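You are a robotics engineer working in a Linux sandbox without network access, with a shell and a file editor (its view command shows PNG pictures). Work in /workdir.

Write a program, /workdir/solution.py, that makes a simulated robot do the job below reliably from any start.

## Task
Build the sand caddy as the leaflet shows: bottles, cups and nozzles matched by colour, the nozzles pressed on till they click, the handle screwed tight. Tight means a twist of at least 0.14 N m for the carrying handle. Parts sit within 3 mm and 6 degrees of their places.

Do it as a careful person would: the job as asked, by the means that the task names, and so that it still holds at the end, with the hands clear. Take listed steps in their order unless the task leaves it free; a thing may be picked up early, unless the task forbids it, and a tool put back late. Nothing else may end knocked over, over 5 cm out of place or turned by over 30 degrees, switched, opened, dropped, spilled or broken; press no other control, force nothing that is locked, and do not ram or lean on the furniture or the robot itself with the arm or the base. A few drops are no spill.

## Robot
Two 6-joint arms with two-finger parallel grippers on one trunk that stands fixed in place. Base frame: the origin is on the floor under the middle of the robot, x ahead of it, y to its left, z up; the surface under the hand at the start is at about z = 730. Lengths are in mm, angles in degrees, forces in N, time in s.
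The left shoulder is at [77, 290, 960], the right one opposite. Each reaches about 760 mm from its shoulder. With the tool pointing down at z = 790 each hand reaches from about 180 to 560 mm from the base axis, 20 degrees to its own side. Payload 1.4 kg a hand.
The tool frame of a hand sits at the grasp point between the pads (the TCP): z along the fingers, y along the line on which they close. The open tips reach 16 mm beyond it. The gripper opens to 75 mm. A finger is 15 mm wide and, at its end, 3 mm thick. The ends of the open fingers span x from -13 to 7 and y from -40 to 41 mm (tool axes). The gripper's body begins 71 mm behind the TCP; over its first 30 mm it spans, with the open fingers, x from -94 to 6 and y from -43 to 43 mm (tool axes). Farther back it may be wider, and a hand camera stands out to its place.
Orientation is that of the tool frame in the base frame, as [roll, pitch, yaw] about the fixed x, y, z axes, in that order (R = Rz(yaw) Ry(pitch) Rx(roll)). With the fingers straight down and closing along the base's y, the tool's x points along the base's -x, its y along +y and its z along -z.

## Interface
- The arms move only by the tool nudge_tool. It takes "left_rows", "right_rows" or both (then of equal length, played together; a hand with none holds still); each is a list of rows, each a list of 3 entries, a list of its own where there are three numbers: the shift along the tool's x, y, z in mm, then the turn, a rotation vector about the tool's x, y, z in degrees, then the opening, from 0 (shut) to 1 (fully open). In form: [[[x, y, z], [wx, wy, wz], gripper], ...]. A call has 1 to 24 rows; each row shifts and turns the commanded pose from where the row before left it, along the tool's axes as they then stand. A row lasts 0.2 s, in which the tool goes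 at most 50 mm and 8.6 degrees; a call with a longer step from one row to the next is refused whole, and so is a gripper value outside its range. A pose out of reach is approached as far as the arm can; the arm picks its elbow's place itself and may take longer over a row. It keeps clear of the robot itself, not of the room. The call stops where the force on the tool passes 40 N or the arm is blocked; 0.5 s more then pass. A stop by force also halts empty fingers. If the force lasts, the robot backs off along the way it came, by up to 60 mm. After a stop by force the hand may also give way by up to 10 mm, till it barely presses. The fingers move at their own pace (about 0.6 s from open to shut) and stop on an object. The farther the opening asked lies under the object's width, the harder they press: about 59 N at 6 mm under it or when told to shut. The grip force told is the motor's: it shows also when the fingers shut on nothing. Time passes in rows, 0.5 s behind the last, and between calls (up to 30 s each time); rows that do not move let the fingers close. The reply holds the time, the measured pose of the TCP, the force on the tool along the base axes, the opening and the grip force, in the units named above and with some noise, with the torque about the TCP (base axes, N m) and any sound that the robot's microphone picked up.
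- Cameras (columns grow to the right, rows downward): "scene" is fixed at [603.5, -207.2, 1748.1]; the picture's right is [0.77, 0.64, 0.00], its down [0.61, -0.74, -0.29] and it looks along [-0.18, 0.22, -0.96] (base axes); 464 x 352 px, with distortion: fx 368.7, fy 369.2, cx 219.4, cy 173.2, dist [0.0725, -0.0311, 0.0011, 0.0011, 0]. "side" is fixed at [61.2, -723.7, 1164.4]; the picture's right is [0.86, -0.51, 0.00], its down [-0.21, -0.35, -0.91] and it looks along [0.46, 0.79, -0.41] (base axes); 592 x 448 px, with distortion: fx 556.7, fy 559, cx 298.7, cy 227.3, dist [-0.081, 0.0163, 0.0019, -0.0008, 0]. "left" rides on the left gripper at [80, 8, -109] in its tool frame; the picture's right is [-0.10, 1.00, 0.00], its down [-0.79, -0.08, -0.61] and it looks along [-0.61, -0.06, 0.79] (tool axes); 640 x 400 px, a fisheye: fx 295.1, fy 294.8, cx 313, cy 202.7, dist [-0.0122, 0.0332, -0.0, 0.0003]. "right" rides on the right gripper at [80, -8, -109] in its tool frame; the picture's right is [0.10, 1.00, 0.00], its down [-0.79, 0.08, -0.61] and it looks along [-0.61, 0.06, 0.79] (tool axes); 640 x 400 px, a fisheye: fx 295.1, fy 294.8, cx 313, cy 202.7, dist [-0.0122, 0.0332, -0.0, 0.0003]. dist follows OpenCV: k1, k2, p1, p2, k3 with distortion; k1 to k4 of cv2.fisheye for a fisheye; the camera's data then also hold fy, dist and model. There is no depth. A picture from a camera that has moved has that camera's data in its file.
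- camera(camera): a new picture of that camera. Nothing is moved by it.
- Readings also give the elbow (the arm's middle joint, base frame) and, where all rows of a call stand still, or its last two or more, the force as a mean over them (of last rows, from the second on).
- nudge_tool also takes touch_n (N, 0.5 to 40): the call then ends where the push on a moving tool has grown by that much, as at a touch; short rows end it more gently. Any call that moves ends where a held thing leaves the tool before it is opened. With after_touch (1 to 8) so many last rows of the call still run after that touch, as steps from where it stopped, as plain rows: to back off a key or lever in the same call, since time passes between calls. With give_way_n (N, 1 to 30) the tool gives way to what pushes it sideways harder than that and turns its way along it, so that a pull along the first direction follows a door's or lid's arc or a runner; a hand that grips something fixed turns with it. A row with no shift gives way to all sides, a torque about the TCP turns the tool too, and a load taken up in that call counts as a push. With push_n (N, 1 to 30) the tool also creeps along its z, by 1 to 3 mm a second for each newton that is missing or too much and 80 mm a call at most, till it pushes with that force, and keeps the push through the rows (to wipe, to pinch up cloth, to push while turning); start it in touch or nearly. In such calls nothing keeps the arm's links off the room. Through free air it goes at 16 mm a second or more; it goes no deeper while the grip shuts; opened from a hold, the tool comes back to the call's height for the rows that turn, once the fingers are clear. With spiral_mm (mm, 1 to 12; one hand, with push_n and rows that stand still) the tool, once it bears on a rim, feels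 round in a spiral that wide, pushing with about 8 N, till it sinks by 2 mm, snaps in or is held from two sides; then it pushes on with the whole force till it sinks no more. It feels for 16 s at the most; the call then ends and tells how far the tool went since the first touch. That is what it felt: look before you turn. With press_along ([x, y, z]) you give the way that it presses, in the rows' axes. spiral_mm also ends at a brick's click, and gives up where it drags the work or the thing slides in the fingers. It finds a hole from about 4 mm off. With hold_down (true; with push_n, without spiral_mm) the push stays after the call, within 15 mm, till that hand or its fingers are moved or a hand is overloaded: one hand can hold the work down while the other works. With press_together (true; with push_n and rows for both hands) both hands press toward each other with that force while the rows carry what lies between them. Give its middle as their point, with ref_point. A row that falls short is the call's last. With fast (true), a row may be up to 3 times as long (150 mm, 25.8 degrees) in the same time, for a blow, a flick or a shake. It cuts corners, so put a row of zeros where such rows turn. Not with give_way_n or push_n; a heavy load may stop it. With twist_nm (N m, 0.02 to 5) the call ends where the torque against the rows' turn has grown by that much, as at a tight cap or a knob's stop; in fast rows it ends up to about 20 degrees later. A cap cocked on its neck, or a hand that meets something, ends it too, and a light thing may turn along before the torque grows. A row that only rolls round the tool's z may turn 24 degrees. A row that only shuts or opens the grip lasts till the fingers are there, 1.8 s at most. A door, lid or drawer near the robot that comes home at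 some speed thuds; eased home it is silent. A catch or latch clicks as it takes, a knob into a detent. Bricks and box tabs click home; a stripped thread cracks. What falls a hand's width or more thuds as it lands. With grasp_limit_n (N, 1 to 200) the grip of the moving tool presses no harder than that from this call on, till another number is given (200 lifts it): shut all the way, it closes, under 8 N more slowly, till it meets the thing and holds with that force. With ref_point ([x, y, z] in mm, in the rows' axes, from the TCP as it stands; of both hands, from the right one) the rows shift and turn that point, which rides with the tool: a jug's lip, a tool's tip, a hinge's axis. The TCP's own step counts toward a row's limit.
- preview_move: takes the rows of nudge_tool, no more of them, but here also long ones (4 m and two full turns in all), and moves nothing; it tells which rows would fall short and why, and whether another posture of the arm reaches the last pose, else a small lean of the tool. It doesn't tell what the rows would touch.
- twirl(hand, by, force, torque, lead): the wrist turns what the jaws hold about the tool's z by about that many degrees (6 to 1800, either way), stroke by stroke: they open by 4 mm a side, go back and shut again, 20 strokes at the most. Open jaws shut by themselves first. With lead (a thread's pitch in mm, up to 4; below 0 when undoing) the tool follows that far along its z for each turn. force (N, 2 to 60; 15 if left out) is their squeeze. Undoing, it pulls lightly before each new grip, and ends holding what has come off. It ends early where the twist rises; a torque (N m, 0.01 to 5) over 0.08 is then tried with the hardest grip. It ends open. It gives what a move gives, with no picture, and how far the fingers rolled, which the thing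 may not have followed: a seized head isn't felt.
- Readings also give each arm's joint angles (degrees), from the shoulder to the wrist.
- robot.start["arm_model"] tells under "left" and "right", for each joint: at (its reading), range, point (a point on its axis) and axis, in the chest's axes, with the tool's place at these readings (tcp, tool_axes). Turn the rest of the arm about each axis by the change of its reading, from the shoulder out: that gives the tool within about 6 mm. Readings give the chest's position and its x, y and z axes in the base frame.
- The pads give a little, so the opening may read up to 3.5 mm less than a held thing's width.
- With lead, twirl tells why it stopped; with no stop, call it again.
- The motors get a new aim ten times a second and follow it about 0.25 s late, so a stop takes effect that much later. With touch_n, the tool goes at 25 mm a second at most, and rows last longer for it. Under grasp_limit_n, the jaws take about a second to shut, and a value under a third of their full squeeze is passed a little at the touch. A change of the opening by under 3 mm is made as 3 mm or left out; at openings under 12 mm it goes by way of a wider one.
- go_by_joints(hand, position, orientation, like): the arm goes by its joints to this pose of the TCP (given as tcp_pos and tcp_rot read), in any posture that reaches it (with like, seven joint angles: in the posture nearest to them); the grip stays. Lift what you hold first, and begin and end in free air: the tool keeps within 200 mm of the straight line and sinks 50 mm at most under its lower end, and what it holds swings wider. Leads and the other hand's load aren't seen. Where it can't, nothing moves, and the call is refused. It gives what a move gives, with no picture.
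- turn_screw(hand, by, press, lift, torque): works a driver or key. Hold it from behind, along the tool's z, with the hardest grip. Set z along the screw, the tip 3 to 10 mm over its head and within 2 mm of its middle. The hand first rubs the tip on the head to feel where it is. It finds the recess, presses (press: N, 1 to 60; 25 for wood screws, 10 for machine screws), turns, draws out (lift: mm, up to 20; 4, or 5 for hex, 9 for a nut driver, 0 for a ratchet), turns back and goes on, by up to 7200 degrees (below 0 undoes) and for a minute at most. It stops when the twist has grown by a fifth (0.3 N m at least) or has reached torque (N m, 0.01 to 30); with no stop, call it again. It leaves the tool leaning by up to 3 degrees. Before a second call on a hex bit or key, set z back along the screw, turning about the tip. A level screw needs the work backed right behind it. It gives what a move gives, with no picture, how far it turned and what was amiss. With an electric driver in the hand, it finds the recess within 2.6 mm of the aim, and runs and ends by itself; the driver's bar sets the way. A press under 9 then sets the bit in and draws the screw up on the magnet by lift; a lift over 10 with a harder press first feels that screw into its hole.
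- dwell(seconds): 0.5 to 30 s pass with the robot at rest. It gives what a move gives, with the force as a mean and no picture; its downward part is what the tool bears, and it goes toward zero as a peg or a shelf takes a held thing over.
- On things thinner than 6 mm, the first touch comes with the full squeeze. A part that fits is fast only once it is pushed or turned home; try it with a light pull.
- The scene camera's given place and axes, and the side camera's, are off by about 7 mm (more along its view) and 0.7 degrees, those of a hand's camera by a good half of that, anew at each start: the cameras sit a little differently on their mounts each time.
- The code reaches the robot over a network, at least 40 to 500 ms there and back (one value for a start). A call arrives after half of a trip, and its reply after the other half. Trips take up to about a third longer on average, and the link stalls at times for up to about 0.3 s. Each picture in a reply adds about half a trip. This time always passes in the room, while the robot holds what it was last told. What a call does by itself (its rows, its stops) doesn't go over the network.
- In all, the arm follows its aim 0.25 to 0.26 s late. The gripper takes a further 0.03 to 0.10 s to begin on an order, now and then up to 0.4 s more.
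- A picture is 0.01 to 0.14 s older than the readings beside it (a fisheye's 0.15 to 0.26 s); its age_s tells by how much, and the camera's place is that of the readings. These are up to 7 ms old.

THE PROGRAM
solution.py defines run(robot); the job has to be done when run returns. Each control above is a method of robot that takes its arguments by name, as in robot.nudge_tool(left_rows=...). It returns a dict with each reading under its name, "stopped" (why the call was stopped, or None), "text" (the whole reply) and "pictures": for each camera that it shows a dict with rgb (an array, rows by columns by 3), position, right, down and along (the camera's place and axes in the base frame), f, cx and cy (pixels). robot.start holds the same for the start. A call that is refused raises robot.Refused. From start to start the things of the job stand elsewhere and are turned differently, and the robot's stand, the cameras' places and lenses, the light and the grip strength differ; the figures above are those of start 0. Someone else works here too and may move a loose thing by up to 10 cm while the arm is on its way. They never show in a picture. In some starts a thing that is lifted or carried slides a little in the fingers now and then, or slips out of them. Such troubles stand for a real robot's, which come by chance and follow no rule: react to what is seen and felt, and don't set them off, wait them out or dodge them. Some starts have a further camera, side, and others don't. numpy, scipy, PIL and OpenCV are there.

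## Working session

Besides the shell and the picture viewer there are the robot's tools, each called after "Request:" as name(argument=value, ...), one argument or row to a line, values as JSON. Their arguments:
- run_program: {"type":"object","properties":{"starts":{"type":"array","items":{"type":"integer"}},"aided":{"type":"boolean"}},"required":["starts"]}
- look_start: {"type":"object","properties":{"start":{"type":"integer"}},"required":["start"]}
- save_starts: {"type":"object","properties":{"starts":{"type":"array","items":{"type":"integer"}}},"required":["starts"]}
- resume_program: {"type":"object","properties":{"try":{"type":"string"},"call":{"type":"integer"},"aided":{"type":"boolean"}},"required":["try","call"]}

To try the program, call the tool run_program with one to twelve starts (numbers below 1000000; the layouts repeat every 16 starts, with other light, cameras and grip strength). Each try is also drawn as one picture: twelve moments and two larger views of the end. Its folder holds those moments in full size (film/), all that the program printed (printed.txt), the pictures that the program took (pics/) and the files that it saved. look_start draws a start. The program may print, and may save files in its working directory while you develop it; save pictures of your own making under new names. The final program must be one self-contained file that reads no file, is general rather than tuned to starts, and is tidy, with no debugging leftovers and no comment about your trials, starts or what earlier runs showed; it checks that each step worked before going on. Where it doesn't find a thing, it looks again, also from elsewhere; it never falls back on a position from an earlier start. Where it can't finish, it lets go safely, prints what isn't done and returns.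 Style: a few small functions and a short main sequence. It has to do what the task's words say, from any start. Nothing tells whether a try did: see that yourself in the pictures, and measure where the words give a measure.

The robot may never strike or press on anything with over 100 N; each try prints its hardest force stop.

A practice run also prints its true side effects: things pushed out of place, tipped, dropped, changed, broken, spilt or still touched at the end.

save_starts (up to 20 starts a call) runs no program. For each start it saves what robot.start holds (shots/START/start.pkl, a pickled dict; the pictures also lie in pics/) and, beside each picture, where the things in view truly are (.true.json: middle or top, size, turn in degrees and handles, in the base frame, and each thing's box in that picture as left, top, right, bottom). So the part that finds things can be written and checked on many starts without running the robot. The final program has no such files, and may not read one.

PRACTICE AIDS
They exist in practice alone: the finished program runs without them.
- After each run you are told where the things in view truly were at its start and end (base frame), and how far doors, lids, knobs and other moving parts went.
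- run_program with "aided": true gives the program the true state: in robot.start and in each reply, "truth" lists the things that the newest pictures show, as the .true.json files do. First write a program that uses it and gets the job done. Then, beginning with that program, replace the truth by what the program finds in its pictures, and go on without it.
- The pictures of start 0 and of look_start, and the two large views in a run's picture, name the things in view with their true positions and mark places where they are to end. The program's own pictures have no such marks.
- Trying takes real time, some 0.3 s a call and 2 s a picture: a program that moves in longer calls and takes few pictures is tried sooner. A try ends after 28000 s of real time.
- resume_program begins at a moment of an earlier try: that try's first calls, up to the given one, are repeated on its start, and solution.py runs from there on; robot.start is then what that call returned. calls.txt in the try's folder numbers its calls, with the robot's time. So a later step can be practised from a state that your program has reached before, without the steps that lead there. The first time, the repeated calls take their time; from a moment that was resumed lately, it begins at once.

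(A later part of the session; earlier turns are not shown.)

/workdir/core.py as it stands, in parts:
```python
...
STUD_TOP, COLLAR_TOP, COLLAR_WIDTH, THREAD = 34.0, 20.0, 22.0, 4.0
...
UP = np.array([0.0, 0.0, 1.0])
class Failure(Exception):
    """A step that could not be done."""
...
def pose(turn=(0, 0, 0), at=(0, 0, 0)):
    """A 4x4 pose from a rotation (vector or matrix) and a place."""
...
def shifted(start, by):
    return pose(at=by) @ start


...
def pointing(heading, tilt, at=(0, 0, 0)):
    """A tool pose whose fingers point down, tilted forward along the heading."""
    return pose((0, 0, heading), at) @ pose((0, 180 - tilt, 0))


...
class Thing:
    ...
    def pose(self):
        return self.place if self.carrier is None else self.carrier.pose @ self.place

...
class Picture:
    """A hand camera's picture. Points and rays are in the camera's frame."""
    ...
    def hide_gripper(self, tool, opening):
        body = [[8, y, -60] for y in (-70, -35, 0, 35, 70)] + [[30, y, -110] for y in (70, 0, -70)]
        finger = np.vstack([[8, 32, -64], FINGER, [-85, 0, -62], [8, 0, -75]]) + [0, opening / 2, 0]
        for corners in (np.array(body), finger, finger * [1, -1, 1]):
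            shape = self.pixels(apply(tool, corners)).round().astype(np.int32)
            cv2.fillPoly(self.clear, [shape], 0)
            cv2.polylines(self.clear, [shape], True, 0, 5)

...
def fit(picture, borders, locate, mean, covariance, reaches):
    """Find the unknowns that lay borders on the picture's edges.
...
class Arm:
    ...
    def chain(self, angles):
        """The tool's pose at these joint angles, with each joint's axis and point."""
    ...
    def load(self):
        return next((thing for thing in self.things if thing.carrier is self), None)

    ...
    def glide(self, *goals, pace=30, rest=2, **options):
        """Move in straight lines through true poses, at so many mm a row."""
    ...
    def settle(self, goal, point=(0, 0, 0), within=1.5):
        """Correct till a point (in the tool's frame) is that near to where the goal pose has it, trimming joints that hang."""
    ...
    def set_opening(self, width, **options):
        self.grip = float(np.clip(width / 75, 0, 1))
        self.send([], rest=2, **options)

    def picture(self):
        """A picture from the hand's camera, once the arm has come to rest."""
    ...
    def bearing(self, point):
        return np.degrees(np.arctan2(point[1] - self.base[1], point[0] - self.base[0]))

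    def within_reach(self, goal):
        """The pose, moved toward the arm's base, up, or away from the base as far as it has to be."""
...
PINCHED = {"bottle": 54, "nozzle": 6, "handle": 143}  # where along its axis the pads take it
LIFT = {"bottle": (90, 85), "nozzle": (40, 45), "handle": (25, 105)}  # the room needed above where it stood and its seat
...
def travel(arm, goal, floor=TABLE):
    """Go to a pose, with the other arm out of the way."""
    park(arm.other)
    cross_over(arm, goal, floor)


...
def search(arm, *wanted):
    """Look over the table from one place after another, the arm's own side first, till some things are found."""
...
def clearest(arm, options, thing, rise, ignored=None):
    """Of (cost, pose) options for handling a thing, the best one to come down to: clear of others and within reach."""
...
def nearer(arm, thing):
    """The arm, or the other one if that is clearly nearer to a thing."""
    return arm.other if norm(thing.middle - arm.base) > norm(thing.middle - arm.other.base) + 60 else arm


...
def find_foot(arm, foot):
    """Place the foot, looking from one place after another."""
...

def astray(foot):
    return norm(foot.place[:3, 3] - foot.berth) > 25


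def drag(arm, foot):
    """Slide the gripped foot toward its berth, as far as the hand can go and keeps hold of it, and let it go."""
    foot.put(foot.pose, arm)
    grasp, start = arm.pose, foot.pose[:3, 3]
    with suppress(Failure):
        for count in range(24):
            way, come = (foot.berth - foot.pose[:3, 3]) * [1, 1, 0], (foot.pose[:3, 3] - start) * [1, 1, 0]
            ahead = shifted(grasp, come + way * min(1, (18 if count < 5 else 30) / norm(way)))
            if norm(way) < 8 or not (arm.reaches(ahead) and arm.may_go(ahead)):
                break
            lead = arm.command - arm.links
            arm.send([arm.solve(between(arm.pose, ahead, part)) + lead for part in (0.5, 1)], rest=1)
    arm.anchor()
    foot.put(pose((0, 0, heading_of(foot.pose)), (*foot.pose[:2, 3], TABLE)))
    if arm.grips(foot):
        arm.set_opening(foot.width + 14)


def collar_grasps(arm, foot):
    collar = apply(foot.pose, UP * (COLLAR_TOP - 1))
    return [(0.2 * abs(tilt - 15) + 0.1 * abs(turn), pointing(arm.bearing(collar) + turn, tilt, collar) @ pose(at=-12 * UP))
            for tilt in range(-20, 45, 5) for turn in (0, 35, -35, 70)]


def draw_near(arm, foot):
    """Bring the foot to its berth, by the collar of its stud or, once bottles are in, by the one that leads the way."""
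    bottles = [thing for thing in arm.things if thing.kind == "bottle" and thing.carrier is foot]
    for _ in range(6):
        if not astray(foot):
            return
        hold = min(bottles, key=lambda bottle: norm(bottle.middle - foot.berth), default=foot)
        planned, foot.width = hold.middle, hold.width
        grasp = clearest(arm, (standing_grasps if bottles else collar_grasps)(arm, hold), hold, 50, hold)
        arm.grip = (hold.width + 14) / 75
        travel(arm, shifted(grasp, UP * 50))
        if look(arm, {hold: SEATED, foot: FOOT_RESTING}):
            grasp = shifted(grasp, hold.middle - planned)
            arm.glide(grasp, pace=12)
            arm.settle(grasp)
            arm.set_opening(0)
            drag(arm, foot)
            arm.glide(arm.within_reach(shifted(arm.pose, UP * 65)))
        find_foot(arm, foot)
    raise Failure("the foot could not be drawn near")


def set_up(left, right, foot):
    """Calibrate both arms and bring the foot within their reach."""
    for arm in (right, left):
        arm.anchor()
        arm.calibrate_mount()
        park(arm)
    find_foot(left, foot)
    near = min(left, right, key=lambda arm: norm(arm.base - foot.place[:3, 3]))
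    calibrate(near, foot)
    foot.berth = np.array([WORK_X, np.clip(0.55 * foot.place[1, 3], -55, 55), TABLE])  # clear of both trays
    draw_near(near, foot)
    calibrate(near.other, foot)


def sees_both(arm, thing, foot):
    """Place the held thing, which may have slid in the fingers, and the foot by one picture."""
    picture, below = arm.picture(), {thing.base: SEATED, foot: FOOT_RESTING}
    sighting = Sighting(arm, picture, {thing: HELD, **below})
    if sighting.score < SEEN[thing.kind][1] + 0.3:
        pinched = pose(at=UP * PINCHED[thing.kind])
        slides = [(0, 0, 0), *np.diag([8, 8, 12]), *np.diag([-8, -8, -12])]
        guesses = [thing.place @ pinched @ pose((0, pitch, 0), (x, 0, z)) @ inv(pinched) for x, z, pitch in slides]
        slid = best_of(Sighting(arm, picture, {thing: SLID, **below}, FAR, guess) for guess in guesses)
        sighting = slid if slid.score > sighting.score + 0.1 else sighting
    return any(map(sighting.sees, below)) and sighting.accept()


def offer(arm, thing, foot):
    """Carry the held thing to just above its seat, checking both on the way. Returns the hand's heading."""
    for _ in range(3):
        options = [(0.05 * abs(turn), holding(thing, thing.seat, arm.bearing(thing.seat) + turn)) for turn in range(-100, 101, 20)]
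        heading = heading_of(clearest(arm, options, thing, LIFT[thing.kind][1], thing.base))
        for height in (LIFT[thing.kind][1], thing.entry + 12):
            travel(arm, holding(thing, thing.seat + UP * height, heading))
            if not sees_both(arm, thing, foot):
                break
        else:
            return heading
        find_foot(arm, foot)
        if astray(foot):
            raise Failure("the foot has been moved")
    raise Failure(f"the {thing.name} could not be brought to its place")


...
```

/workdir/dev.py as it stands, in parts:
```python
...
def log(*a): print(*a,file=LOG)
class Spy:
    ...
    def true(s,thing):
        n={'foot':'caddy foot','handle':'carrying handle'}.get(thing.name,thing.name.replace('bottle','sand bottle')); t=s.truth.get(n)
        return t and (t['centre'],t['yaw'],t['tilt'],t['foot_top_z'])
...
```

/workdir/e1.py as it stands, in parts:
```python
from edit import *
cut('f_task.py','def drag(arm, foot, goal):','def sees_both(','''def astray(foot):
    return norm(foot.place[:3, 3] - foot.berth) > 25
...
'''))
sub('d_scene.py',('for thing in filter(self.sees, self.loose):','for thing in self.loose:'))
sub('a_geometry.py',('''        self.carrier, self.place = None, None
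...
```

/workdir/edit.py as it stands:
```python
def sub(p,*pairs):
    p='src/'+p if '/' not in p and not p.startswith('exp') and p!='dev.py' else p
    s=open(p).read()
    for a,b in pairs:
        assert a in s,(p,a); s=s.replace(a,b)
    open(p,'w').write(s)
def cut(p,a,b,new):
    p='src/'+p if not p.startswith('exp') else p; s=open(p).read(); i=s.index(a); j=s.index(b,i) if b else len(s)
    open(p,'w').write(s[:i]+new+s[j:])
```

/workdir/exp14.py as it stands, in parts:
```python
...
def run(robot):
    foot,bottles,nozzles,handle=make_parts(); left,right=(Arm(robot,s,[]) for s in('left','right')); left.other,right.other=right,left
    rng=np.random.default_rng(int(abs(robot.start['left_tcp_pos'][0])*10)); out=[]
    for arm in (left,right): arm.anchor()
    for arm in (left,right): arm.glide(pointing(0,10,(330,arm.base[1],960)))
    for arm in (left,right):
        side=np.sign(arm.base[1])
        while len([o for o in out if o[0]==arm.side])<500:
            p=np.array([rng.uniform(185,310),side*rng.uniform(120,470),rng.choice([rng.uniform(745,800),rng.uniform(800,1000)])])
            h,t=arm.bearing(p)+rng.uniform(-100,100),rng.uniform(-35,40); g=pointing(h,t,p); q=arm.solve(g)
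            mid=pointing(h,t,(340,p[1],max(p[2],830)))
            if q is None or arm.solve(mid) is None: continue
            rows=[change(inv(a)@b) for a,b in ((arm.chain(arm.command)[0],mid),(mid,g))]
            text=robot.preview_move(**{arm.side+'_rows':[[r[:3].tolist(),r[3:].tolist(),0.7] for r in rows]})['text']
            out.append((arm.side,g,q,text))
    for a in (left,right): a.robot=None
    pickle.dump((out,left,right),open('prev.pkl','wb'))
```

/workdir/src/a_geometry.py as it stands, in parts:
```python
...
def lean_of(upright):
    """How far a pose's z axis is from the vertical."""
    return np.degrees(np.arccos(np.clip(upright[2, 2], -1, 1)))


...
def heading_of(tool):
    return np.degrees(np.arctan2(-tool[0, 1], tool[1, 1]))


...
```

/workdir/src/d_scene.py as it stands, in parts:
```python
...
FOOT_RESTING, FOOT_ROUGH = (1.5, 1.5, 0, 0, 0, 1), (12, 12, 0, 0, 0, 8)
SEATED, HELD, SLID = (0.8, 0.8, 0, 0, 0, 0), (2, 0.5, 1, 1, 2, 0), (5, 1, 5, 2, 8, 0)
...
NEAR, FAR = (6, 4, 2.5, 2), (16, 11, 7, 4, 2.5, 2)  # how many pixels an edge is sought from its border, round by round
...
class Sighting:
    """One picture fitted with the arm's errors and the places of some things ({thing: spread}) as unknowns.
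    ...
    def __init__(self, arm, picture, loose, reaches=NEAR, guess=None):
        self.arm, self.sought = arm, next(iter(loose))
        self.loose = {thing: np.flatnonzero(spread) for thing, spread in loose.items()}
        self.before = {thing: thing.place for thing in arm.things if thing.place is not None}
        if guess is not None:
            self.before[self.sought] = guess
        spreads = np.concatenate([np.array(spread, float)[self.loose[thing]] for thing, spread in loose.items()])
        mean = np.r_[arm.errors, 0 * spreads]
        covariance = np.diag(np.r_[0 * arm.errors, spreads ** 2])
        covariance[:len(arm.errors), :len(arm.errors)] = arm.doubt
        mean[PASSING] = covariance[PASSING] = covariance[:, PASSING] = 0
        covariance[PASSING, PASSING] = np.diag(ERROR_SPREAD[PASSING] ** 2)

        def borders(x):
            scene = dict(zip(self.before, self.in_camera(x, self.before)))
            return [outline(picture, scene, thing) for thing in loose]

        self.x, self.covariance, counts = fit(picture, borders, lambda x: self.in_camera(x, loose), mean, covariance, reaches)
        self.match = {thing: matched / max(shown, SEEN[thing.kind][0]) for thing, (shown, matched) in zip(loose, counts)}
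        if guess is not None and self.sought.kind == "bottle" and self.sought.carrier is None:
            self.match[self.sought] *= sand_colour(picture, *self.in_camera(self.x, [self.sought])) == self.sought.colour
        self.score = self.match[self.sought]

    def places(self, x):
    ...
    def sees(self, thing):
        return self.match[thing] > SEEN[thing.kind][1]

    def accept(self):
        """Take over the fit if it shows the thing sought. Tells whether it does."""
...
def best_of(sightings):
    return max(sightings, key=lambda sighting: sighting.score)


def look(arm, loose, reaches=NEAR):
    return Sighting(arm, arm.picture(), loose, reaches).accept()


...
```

View /workdir/pics/m.png

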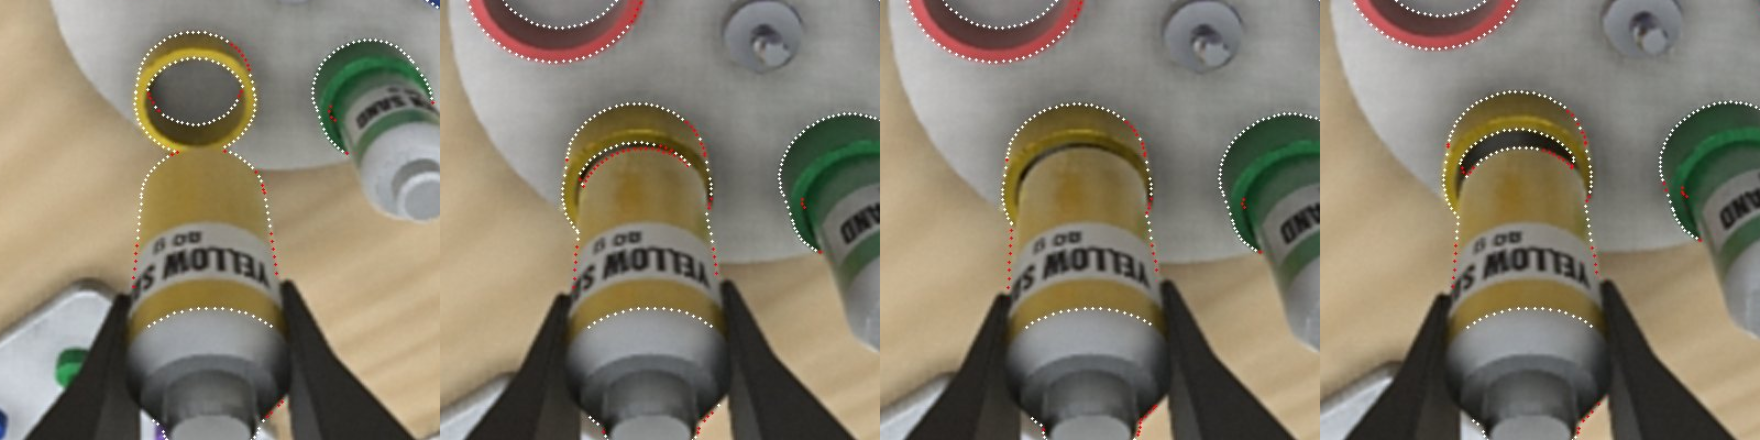

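```bash
cd /workdir && cat > e2.py <<'EOF'
from edit import *
cut('f_task.py','def astray(foot):','def drag(','''def astray(arm, foot):
    """Whether the foot is off its berth and still bare: loaded, it can't be taken by its collar."""
    return norm(foot.place[:3, 3] - foot.berth) > 25 and all(thing.carrier is not foot for thing in arm.things)


''')
cut('f_task.py','def collar_grasps(','def set_up(','''def draw_near(arm, foot):
    """Take the foot by the collar of its stud and bring it to its berth, where both arms can work on it."""
    for _ in range(6):
        if not astray(arm, foot):
            return
        middle = foot.place[:3, 3]
        collar, back = middle + UP * (COLLAR_TOP - 1), pose(at=(0, 0, -12))
        options = [(0.2 * abs(tilt - 15) + 0.1 * abs(turn), pointing(arm.bearing(middle) + turn, tilt, collar) @ back)
                   for tilt in range(-20, 45, 5) for turn in (0, 35, -35, 70, -70)]
        grasp = clearest(arm, options, foot, 30, foot)
        arm.grip = (foot.width + 14) / 75
        travel(arm, shifted(grasp, UP * 30))
        if look(arm, {foot: FOOT_RESTING}):
            grasp = shifted(grasp, foot.place[:3, 3] - middle)
            arm.glide(grasp, pace=12)
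            arm.settle(grasp)
            arm.set_opening(0)
            drag(arm, foot)
            arm.glide(arm.within_reach(shifted(arm.pose, UP * 60)))
        find_foot(arm, foot)
    raise Failure("the foot could not be drawn near")


''')
sub('f_task.py',
 ('    return any(map(sighting.sees, below)) and sighting.accept()','    return sighting.sees(thing.base) and sighting.accept()'),
 ('        if astray(foot):','        if astray(arm, foot):'),
 ('''        slid = best_of(Sighting(arm, picture, {thing: SLID, **below}, FAR, guess) for guess in guesses)
        sighting = slid if slid.score > sighting.score + 0.1 else sighting
''','''        slid = max((Sighting(arm, picture, {thing: SLID, **below}, FAR, guess) for guess in guesses), key=lambda fit: fit.support)
        sighting = slid if slid.support > 1.3 * sighting.support else sighting
'''),
 ('for height in (LIFT[thing.kind][1], thing.entry + 12):','for height in (LIFT[thing.kind][1], thing.entry + 16):'),
 ('"""Place the held thing, which may have slid in the fingers, and the foot by one picture."""','"""Place the held thing, which may have slid in the fingers, and what it goes on by one picture."""'))
sub('d_scene.py',('        self.score = self.match[self.sought]\n','        self.score, self.support = self.match[self.sought], counts[0][1]\n'))
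EOF
python3 e2.py && python3 build.py && cat > t46.py <<'EOF'
"""Replay the held-thing pictures of logged runs through the new sees_both logic."""
import re,glob,pickle,sys,numpy as np,cv2
from core import *
np.set_printoptions(precision=1,suppress=True,linewidth=200)
for f in sorted(glob.glob(sys.argv[1])):
    d=f[:-8]
    for l in open(f):
        m=re.search(r'best of 7 \(lean \d+\) \d+ call (\d+) (.*?) moved',l)
        if not m or 'foot' not in m.group(2): continue
        arm,pic,T=pickle.load(open(f'{d}/obs/{int(m.group(1)):03d}.pkl','rb'))
        pic['rgb']=cv2.imdecode(pic['jpg'],1)[...,::-1]; p=Picture(pic); p.hide_gripper(inv(arm.mount),arm.opening)
        thing=arm.load; foot=arm.things[0]; below={thing.base:SEATED,foot:FOOT_RESTING}
        s=Sighting(arm,p,{thing:HELD,**below}); pinched=pose(at=UP*PINCHED[thing.kind])
        slides=[(0,0,0),*np.diag([8,8,12]),*np.diag([-8,-8,-12])]
        gs=[thing.place@pinched@pose((0,pitch,0),(x,0,z))@inv(pinched) for x,z,pitch in slides]
        b=max((Sighting(arm,p,{thing:SLID,**below},FAR,g) for g in gs),key=lambda s:s.support)
        bot=lambda s:(s.places(s.x)[thing][:3,3]-thing.place[:3,3])
        print(d[5:],m.group(1),thing.name,f'{s.score:.2f} {s.support} -> {b.score:.2f} {b.support} ratio {b.support/max(s.support,1):.2f}',bot(s),bot(b),'TAKEN' if b.support>1.3*s.support else '',flush=True)
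EOF
timeout 560 python3 t46.py 'runs/03[024]_start*/dev.txt' | sort -k9,9 -n | awk '{print}' | sort -t' ' -k11,11 | tail -150 | awk '{r=0; for(i=1;i<=NF;i++) if($i=="ratio") r=$(i+1); if(r>1.08) print; else n++} END{print n" others"}'
```

```text
034_start101 347 yellow bottle 0.48 40 -> 0.63 44 ratio 1.10 [ 0.   0.2 -0.3] [ 4.2 -0.  -2. ] 
032_start7 107 purple bottle 0.67 46 -> 0.69 51 ratio 1.11 [ 0.  -0.2 -0.8] [ 5.1 -0.8 -2.7] 
034_start9 97 purple bottle 0.43 37 -> 0.58 49 ratio 1.32 [-0.3  0.2  0.3] [0.4 0.9 0.3] TAKEN
030_start2 144 blue bottle 0.56 59 -> 0.80 82 ratio 1.39 [-0.7 -0.  -1. ] [-0.1 -0.1 -3.4] TAKEN
032_start14 563 red bottle 0.56 59 -> 0.86 89 ratio 1.51 [-3.3  0.3 -0.3] [-7.1  0.4 -0.2] TAKEN
032_start10 343 red bottle 0.48 55 -> 0.84 90 ratio 1.64 [ 0.7  0.4 -1.3] [-6.  -1.3  1.1] TAKEN
65 others
```

```bash
cd /workdir && cat > mover.py <<'EOF'
"""The first two parts; before them the foot is dragged away behind the program's back."""
from dev import *
import dev, copy
_put=core.put_on; PLAN={}
class Done(Exception): pass
def put_on(arm,thing,foot):
    if thing.name=='green bottle': raise Done
    if thing.name in PLAN:
        berth=foot.berth; foot.berth=berth+PLAN[thing.name]; old=foot.place
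        log('MOVER away to',foot.berth)
        try: core.draw_near(nearer(arm,foot),foot)
        except Failure as f: log('MOVER failed',f)
        log('MOVER done; est',foot.place[:3,3],'true',arm.robot.true(foot)); foot.berth=berth; foot.place=old
    return _put(arm,thing,foot)
core.put_on=put_on
_draw=core.draw_near
def draw_near(arm,foot):
    if astray(arm,foot):
        log('DRAW call',arm.robot.n,arm.side,'from',foot.place[:3,3],'to',foot.berth,'true',arm.robot.true(foot)); _draw(arm,foot)
        log('DRAWN call',arm.robot.n,'at',foot.place[:3,3],'true',arm.robot.true(foot))
core.draw_near=draw_near
_drag=core.drag
def drag(arm,foot):
    send=arm.send
    def spy(*a,**k):
        r=send(*a,**k); log('   drag call',arm.robot.n,'foot',foot.pose[:3,3],'tilt',round(180-lean_of(arm.pose)),'head',round(heading_of(arm.pose)),'F',arm.force,'lead mm',arm.chain(arm.command)[0][:3,3]-arm.chain(arm.motors)[0][:3,3]); return r
    arm.send=spy
    try: _drag(arm,foot)
    finally: del arm.send
core.drag=drag
def run(robot):
    k=int(abs(robot.start['left_tcp_pos'][0])*10)%4
    PLAN['purple bottle']=np.array([[-85,10,0],[-80,-55,0],[-75,60,0],[-20,-95,0]][k],float)
    log('PLAN',PLAN)
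    try: core.run(Spy(robot))
    except Done: pass
EOF
```

```text
(no output)
```

Request:
run_program(
  starts=[101,3,6,9,12,7],
  aided=true,
)

```text
start 101: the program ran to its end; ended at 1294 s after 1312 calls; force stops 47, the hardest at 43 N; side effects: none; picture: runs/035_start101/film.png
truly, at the start (base frame, mm): caddy foot middle [443.0, -34.0, 747.0], turned -80.0 degrees; red sand bottle middle [507.0, 167.0, 772.0], turned -139.0 degrees; yellow sand bottle middle [505.0, 355.0, 772.0], turned -64.0 degrees; green sand bottle middle [508.0, 261.0, 772.0], turned -89.0 degrees; blue sand bottle middle [339.0, 346.0, 768.0], turned 129.0 degrees; purple sand bottle middle [423.0, 214.0, 772.0], turned -64.0 degrees; red nozzle middle [505.0, -325.0, 749.0], turned -93.0 degrees; yellow nozzle middle [414.0, -407.0, 749.0], turned -93.0 degrees; green nozzle middle [425.0, -237.0, 749.0], turned -93.0 degrees; blue nozzle middle [421.0, -321.0, 749.0], turned -93.0 degrees; purple nozzle middle [508.0, -240.0, 749.0], turned -93.0 degrees; carrying handle middle [500.0, -420.0, 812.0], turned -93.0 degrees; bottle tray middle [466.0, 261.0, 737.0], turned -89.0 degrees; nozzle tray middle [465.0, -328.0, 738.0], turned -93.0 degrees; teal t-shirt middle [701.0, 345.0, 762.0], its own corners (two of the hem, then the upper outer ends) [[622.0, 340.0, 731.0], [694.0, 349.0, 731.0], [750.0, 247.0, 731.0], [646.0, 422.0, 731.0]], the middle of its top edge [785.0, 323.0, 735.0], 20% lying open
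truly, at the end (base frame, mm): caddy foot middle [295.0, -26.0, 747.0], turned -80.0 degrees; red sand bottle middle [507.0, 167.0, 772.0], turned -139.0 degrees; yellow sand bottle middle [505.0, 355.0, 772.0], turned -64.0 degrees; green sand bottle middle [508.0, 261.0, 772.0], turned -89.0 degrees; blue sand bottle middle [334.0, 16.0, 782.0], turned 75.0 degrees; purple sand bottle middle [269.0, 24.0, 782.0], turned 1.0 degrees; red nozzle middle [505.0, -325.0, 749.0], turned -93.0 degrees; yellow nozzle middle [414.0, -407.0, 749.0], turned -93.0 degrees; green nozzle middle [425.0, -237.0, 749.0], turned -93.0 degrees; blue nozzle middle [421.0, -321.0, 749.0], turned -93.0 degrees; purple nozzle middle [508.0, -240.0, 749.0], turned -93.0 degrees; carrying handle middle [500.0, -420.0, 812.0], turned -93.0 degrees; nozzle tray middle [465.0, -328.0, 738.0], turned -93.0 degrees; bottle tray middle [466.0, 261.0, 737.0], turned -89.0 degrees; caddy leaflet middle [682.0, -4.0, 863.0], turned -88.0 degrees; batik mat middle [680.0, -342.0, 754.0], its own corners [[761.0, -301.0, 731.0], [679.0, -440.0, 733.0], [738.0, -390.0, 754.0], [622.0, -274.0, 731.0]], 22% lying open
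Trying again: the foot has been moved
Trying again: the foot could not be drawn near
Trying again: the foot could not be drawn near

start 3: the program ran to its end; ended at 411 s after 348 calls; force stops 0; side effects: none; picture: runs/035_start3/film.png
truly, at the start (base frame, mm): caddy foot middle [491.0, 37.0, 747.0], turned -93.0 degrees; red sand bottle middle [557.0, 235.0, 772.0], turned -139.0 degrees; yellow sand bottle middle [554.0, 423.0, 772.0], turned -64.0 degrees; green sand bottle middle [558.0, 329.0, 772.0], turned -89.0 degrees; blue sand bottle middle [333.0, 336.0, 768.0], turned 150.0 degrees; purple sand bottle middle [472.0, 282.0, 772.0], turned -64.0 degrees; red nozzle middle [544.0, -227.0, 749.0], turned -92.0 degrees; yellow nozzle middle [455.0, -312.0, 749.0], turned -92.0 degrees; green nozzle middle [461.0, -142.0, 749.0], turned -92.0 degrees; blue nozzle middle [460.0, -226.0, 749.0], turned -92.0 degrees; purple nozzle middle [544.0, -142.0, 749.0], turned -92.0 degrees; carrying handle middle [541.0, -322.0, 812.0], turned -92.0 degrees; bottle tray middle [516.0, 329.0, 737.0], turned -89.0 degrees; nozzle tray middle [504.0, -231.0, 738.0], turned -92.0 degrees
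truly, at the end (base frame, mm): caddy foot middle [303.0, 15.0, 747.0], turned -88.0 degrees; red sand bottle middle [557.0, 235.0, 772.0], turned -139.0 degrees; yellow sand bottle middle [554.0, 423.0, 772.0], turned -64.0 degrees; green sand bottle middle [558.0, 329.0, 772.0], turned -89.0 degrees; blue sand bottle middle [347.0, 51.0, 782.0], turned 101.0 degrees; purple sand bottle middle [283.0, 68.0, 782.0], turned -9.0 degrees; red nozzle middle [544.0, -227.0, 749.0], turned -92.0 degrees; yellow nozzle middle [455.0, -312.0, 749.0], turned -92.0 degrees; green nozzle middle [461.0, -142.0, 749.0], turned -92.0 degrees; blue nozzle middle [460.0, -226.0, 749.0], turned -92.0 degrees; purple nozzle middle [544.0, -142.0, 749.0], turned -92.0 degrees; carrying handle middle [541.0, -322.0, 812.0], turned -92.0 degrees; nozzle tray middle [504.0, -231.0, 738.0], turned -92.0 degrees; bottle tray middle [516.0, 329.0, 737.0], turned -89.0 degrees; caddy leaflet middle [779.0, 23.0, 863.0], turned -85.0 degrees
Trying again: the foot has been moved

start 6: the program ran to its end; ended at 443 s after 316 calls; force stops 0; side effects: none; picture: runs/035_start6/film.png
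truly, at the start (base frame, mm): caddy foot middle [461.0, 25.0, 747.0], turned -76.0 degrees; red sand bottle middle [503.0, 227.0, 772.0], turned -140.0 degrees; yellow sand bottle middle [503.0, 415.0, 772.0], turned -65.0 degrees; green sand bottle middle [505.0, 321.0, 772.0], turned -90.0 degrees; blue sand bottle middle [311.0, 332.0, 768.0], turned -59.0 degrees; purple sand bottle middle [419.0, 275.0, 772.0], turned -65.0 degrees; red nozzle middle [483.0, -246.0, 749.0], turned -97.0 degrees; yellow nozzle middle [387.0, -321.0, 749.0], turned -97.0 degrees; green nozzle middle [409.0, -152.0, 749.0], turned -97.0 degrees; blue nozzle middle [400.0, -236.0, 749.0], turned -97.0 degrees; purple nozzle middle [492.0, -161.0, 749.0], turned -97.0 degrees; carrying handle middle [471.0, -340.0, 812.0], turned -97.0 degrees; nozzle tray middle [443.0, -245.0, 738.0], turned -97.0 degrees; bottle tray middle [463.0, 321.0, 737.0], turned -90.0 degrees; batik mat middle [681.0, -292.0, 754.0], its own corners [[761.0, -251.0, 731.0], [679.0, -390.0, 733.0], [738.0, -340.0, 754.0], [622.0, -224.0, 731.0]], 22% lying open; caddy leaflet middle [727.0, 51.0, 863.0], turned -95.0 degrees
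truly, at the end (base frame, mm): caddy foot middle [300.0, 12.0, 747.0], turned -83.0 degrees; red sand bottle middle [503.0, 227.0, 772.0], turned -140.0 degrees; yellow sand bottle middle [503.0, 415.0, 772.0], turned -65.0 degrees; green sand bottle middle [505.0, 321.0, 772.0], turned -90.0 degrees; blue sand bottle middle [340.0, 51.0, 782.0], turned -108.0 degrees; purple sand bottle middle [276.0, 64.0, 782.0], turned 12.0 degrees; red nozzle middle [483.0, -246.0, 749.0], turned -97.0 degrees; yellow nozzle middle [387.0, -321.0, 749.0], turned -97.0 degrees; green nozzle middle [409.0, -152.0, 749.0], turned -97.0 degrees; blue nozzle middle [400.0, -236.0, 749.0], turned -97.0 degrees; purple nozzle middle [492.0, -161.0, 749.0], turned -97.0 degrees; carrying handle middle [471.0, -340.0, 812.0], turned -97.0 degrees; nozzle tray middle [443.0, -245.0, 738.0], turned -97.0 degrees; bottle tray middle [463.0, 321.0, 737.0], turned -90.0 degrees; caddy leaflet middle [727.0, 51.0, 863.0], turned -95.0 degrees; batik mat middle [681.0, -292.0, 754.0], its own corners [[761.0, -251.0, 731.0], [679.0, -390.0, 733.0], [738.0, -340.0, 754.0], [622.0, -224.0, 731.0]], 22% lying open
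Trying again: the foot has been moved

start 9: the program ran to its end; ended at 358 s after 248 calls; force stops 0; side effects: none; picture: runs/035_start9/film.png
truly, at the start (base frame, mm): caddy foot middle [448.0, -19.0, 747.0], turned -60.0 degrees; red sand bottle middle [499.0, 162.0, 772.0], turned -144.0 degrees; yellow sand bottle middle [511.0, 350.0, 772.0], turned -69.0 degrees; green sand bottle middle [507.0, 256.0, 772.0], turned -94.0 degrees; blue sand bottle middle [398.0, 316.0, 772.0], turned 71.0 degrees; purple sand bottle middle [418.0, 215.0, 772.0], turned -69.0 degrees; red nozzle middle [490.0, -303.0, 749.0], turned -94.0 degrees; yellow nozzle middle [399.0, -385.0, 749.0], turned -94.0 degrees; green nozzle middle [411.0, -215.0, 749.0], turned -94.0 degrees; blue nozzle middle [407.0, -299.0, 749.0], turned -94.0 degrees; purple nozzle middle [494.0, -219.0, 749.0], turned -94.0 degrees; carrying handle middle [484.0, -398.0, 812.0], turned -94.0 degrees; nozzle tray middle [450.0, -306.0, 738.0], turned -94.0 degrees; bottle tray middle [465.0, 258.0, 737.0], turned -94.0 degrees; caddy leaflet middle [720.0, -25.0, 863.0], turned -91.0 degrees
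truly, at the end (base frame, mm): caddy foot middle [287.0, -10.0, 747.0], turned -63.0 degrees; red sand bottle middle [499.0, 162.0, 772.0], turned -144.0 degrees; yellow sand bottle middle [511.0, 350.0, 772.0], turned -69.0 degrees; green sand bottle middle [507.0, 256.0, 772.0], turned -94.0 degrees; blue sand bottle middle [312.0, 41.0, 782.0], turned 51.0 degrees; purple sand bottle middle [248.0, 30.0, 782.0], turned -30.0 degrees; red nozzle middle [490.0, -303.0, 749.0], turned -94.0 degrees; yellow nozzle middle [399.0, -385.0, 749.0], turned -94.0 degrees; green nozzle middle [411.0, -215.0, 749.0], turned -94.0 degrees; blue nozzle middle [407.0, -299.0, 749.0], turned -94.0 degrees; purple nozzle middle [494.0, -219.0, 749.0], turned -94.0 degrees; carrying handle middle [484.0, -398.0, 812.0], turned -94.0 degrees; nozzle tray middle [450.0, -306.0, 738.0], turned -94.0 degrees; bottle tray middle [465.0, 258.0, 737.0], turned -94.0 degrees; caddy leaflet middle [720.0, -25.0, 863.0], turned -91.0 degrees; batik mat middle [680.0, -342.0, 754.0], its own corners [[761.0, -301.0, 731.0], [679.0, -440.0, 733.0], [738.0, -390.0, 754.0], [622.0, -274.0, 731.0]], 22% lying open

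start 12: the program ran to its end; ended at 406 s after 317 calls; force stops 0; side effects: none; picture: runs/035_start12/film.png
truly, at the start (base frame, mm): caddy foot middle [465.0, 28.0, 747.0], turned -9.0 degrees; red sand bottle middle [503.0, 234.0, 772.0], turned -141.0 degrees; yellow sand bottle middle [507.0, 422.0, 772.0], turned -66.0 degrees; green sand bottle middle [507.0, 328.0, 772.0], turned -91.0 degrees; blue sand bottle middle [418.0, 366.0, 772.0], turned -143.0 degrees; purple sand bottle middle [420.0, 283.0, 772.0], turned -66.0 degrees; red nozzle middle [495.0, -277.0, 749.0], turned -92.0 degrees; yellow nozzle middle [406.0, -361.0, 749.0], turned -92.0 degrees; green nozzle middle [413.0, -191.0, 749.0], turned -92.0 degrees; blue nozzle middle [411.0, -275.0, 749.0], turned -92.0 degrees; purple nozzle middle [496.0, -192.0, 749.0], turned -92.0 degrees; carrying handle middle [492.0, -372.0, 812.0], turned -92.0 degrees; nozzle tray middle [455.0, -281.0, 738.0], turned -92.0 degrees; bottle tray middle [465.0, 329.0, 737.0], turned -91.0 degrees; caddy leaflet middle [680.0, 50.0, 863.0], turned -89.0 degrees; batik mat middle [681.0, -292.0, 754.0], its own corners [[761.0, -251.0, 731.0], [679.0, -390.0, 733.0], [738.0, -340.0, 754.0], [622.0, -224.0, 731.0]], 22% lying open
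truly, at the end (base frame, mm): caddy foot middle [292.0, 33.0, 747.0], turned -11.0 degrees; red sand bottle middle [503.0, 234.0, 772.0], turned -141.0 degrees; yellow sand bottle middle [507.0, 422.0, 772.0], turned -66.0 degrees; green sand bottle middle [507.0, 328.0, 772.0], turned -91.0 degrees; blue sand bottle middle [269.0, 85.0, 782.0], turned 103.0 degrees; purple sand bottle middle [237.0, 26.0, 782.0], turned 1.0 degrees; red nozzle middle [495.0, -277.0, 749.0], turned -92.0 degrees; yellow nozzle middle [406.0, -361.0, 749.0], turned -92.0 degrees; green nozzle middle [413.0, -191.0, 749.0], turned -92.0 degrees; blue nozzle middle [411.0, -275.0, 749.0], turned -92.0 degrees; purple nozzle middle [496.0, -192.0, 749.0], turned -92.0 degrees; carrying handle middle [492.0, -372.0, 812.0], turned -92.0 degrees; nozzle tray middle [455.0, -281.0, 738.0], turned -92.0 degrees; bottle tray middle [465.0, 329.0, 737.0], turned -91.0 degrees; caddy leaflet middle [680.0, 50.0, 863.0], turned -89.0 degrees; batik mat middle [681.0, -292.0, 754.0], its own corners [[761.0, -251.0, 731.0], [679.0, -390.0, 733.0], [738.0, -340.0, 754.0], [622.0, -224.0, 731.0]], 22% lying open
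Trying again: the left hand finds no way to reach with the purple bottle

start 7: the program ran to its end; ended at 600 s after 589 calls; force stops 0; side effects: none; picture: runs/035_start7/film.png
truly, at the start (base frame, mm): caddy foot middle [453.0, -96.0, 747.0], turned 148.0 degrees; red sand bottle middle [503.0, 127.0, 772.0], turned -140.0 degrees; yellow sand bottle middle [503.0, 315.0, 772.0], turned -65.0 degrees; green sand bottle middle [505.0, 221.0, 772.0], turned -90.0 degrees; blue sand bottle middle [278.0, 258.0, 768.0], turned 77.0 degrees; purple sand bottle middle [419.0, 175.0, 772.0], turned -65.0 degrees; red nozzle middle [486.0, -372.0, 749.0], turned -94.0 degrees; yellow nozzle middle [394.0, -453.0, 749.0], turned -94.0 degrees; green nozzle middle [408.0, -284.0, 749.0], turned -94.0 degrees; blue nozzle middle [403.0, -367.0, 749.0], turned -94.0 degrees; purple nozzle middle [490.0, -288.0, 749.0], turned -94.0 degrees; carrying handle middle [480.0, -467.0, 812.0], turned -94.0 degrees; bottle tray middle [463.0, 221.0, 737.0], turned -90.0 degrees; nozzle tray middle [446.0, -375.0, 738.0], turned -94.0 degrees; caddy leaflet middle [690.0, -44.0, 863.0], turned -91.0 degrees
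truly, at the end (base frame, mm): caddy foot middle [291.0, -20.0, 747.0], turned 147.0 degrees; red sand bottle middle [503.0, 127.0, 772.0], turned -140.0 degrees; yellow sand bottle middle [503.0, 315.0, 772.0], turned -65.0 degrees; green sand bottle middle [505.0, 221.0, 772.0], turned -90.0 degrees; blue sand bottle middle [293.0, -76.0, 782.0], turned 92.0 degrees; purple sand bottle middle [345.0, -35.0, 782.0], turned 46.0 degrees; red nozzle middle [486.0, -372.0, 749.0], turned -94.0 degrees; yellow nozzle middle [394.0, -453.0, 749.0], turned -94.0 degrees; green nozzle middle [408.0, -284.0, 749.0], turned -94.0 degrees; blue nozzle middle [403.0, -367.0, 749.0], turned -94.0 degrees; purple nozzle middle [490.0, -288.0, 749.0], turned -94.0 degrees; carrying handle middle [480.0, -467.0, 812.0], turned -94.0 degrees; nozzle tray middle [446.0, -375.0, 738.0], turned -94.0 degrees; bottle tray middle [463.0, 221.0, 737.0], turned -90.0 degrees; caddy leaflet middle [690.0, -44.0, 863.0], turned -91.0 degrees
Trying again: the foot has been moved
```

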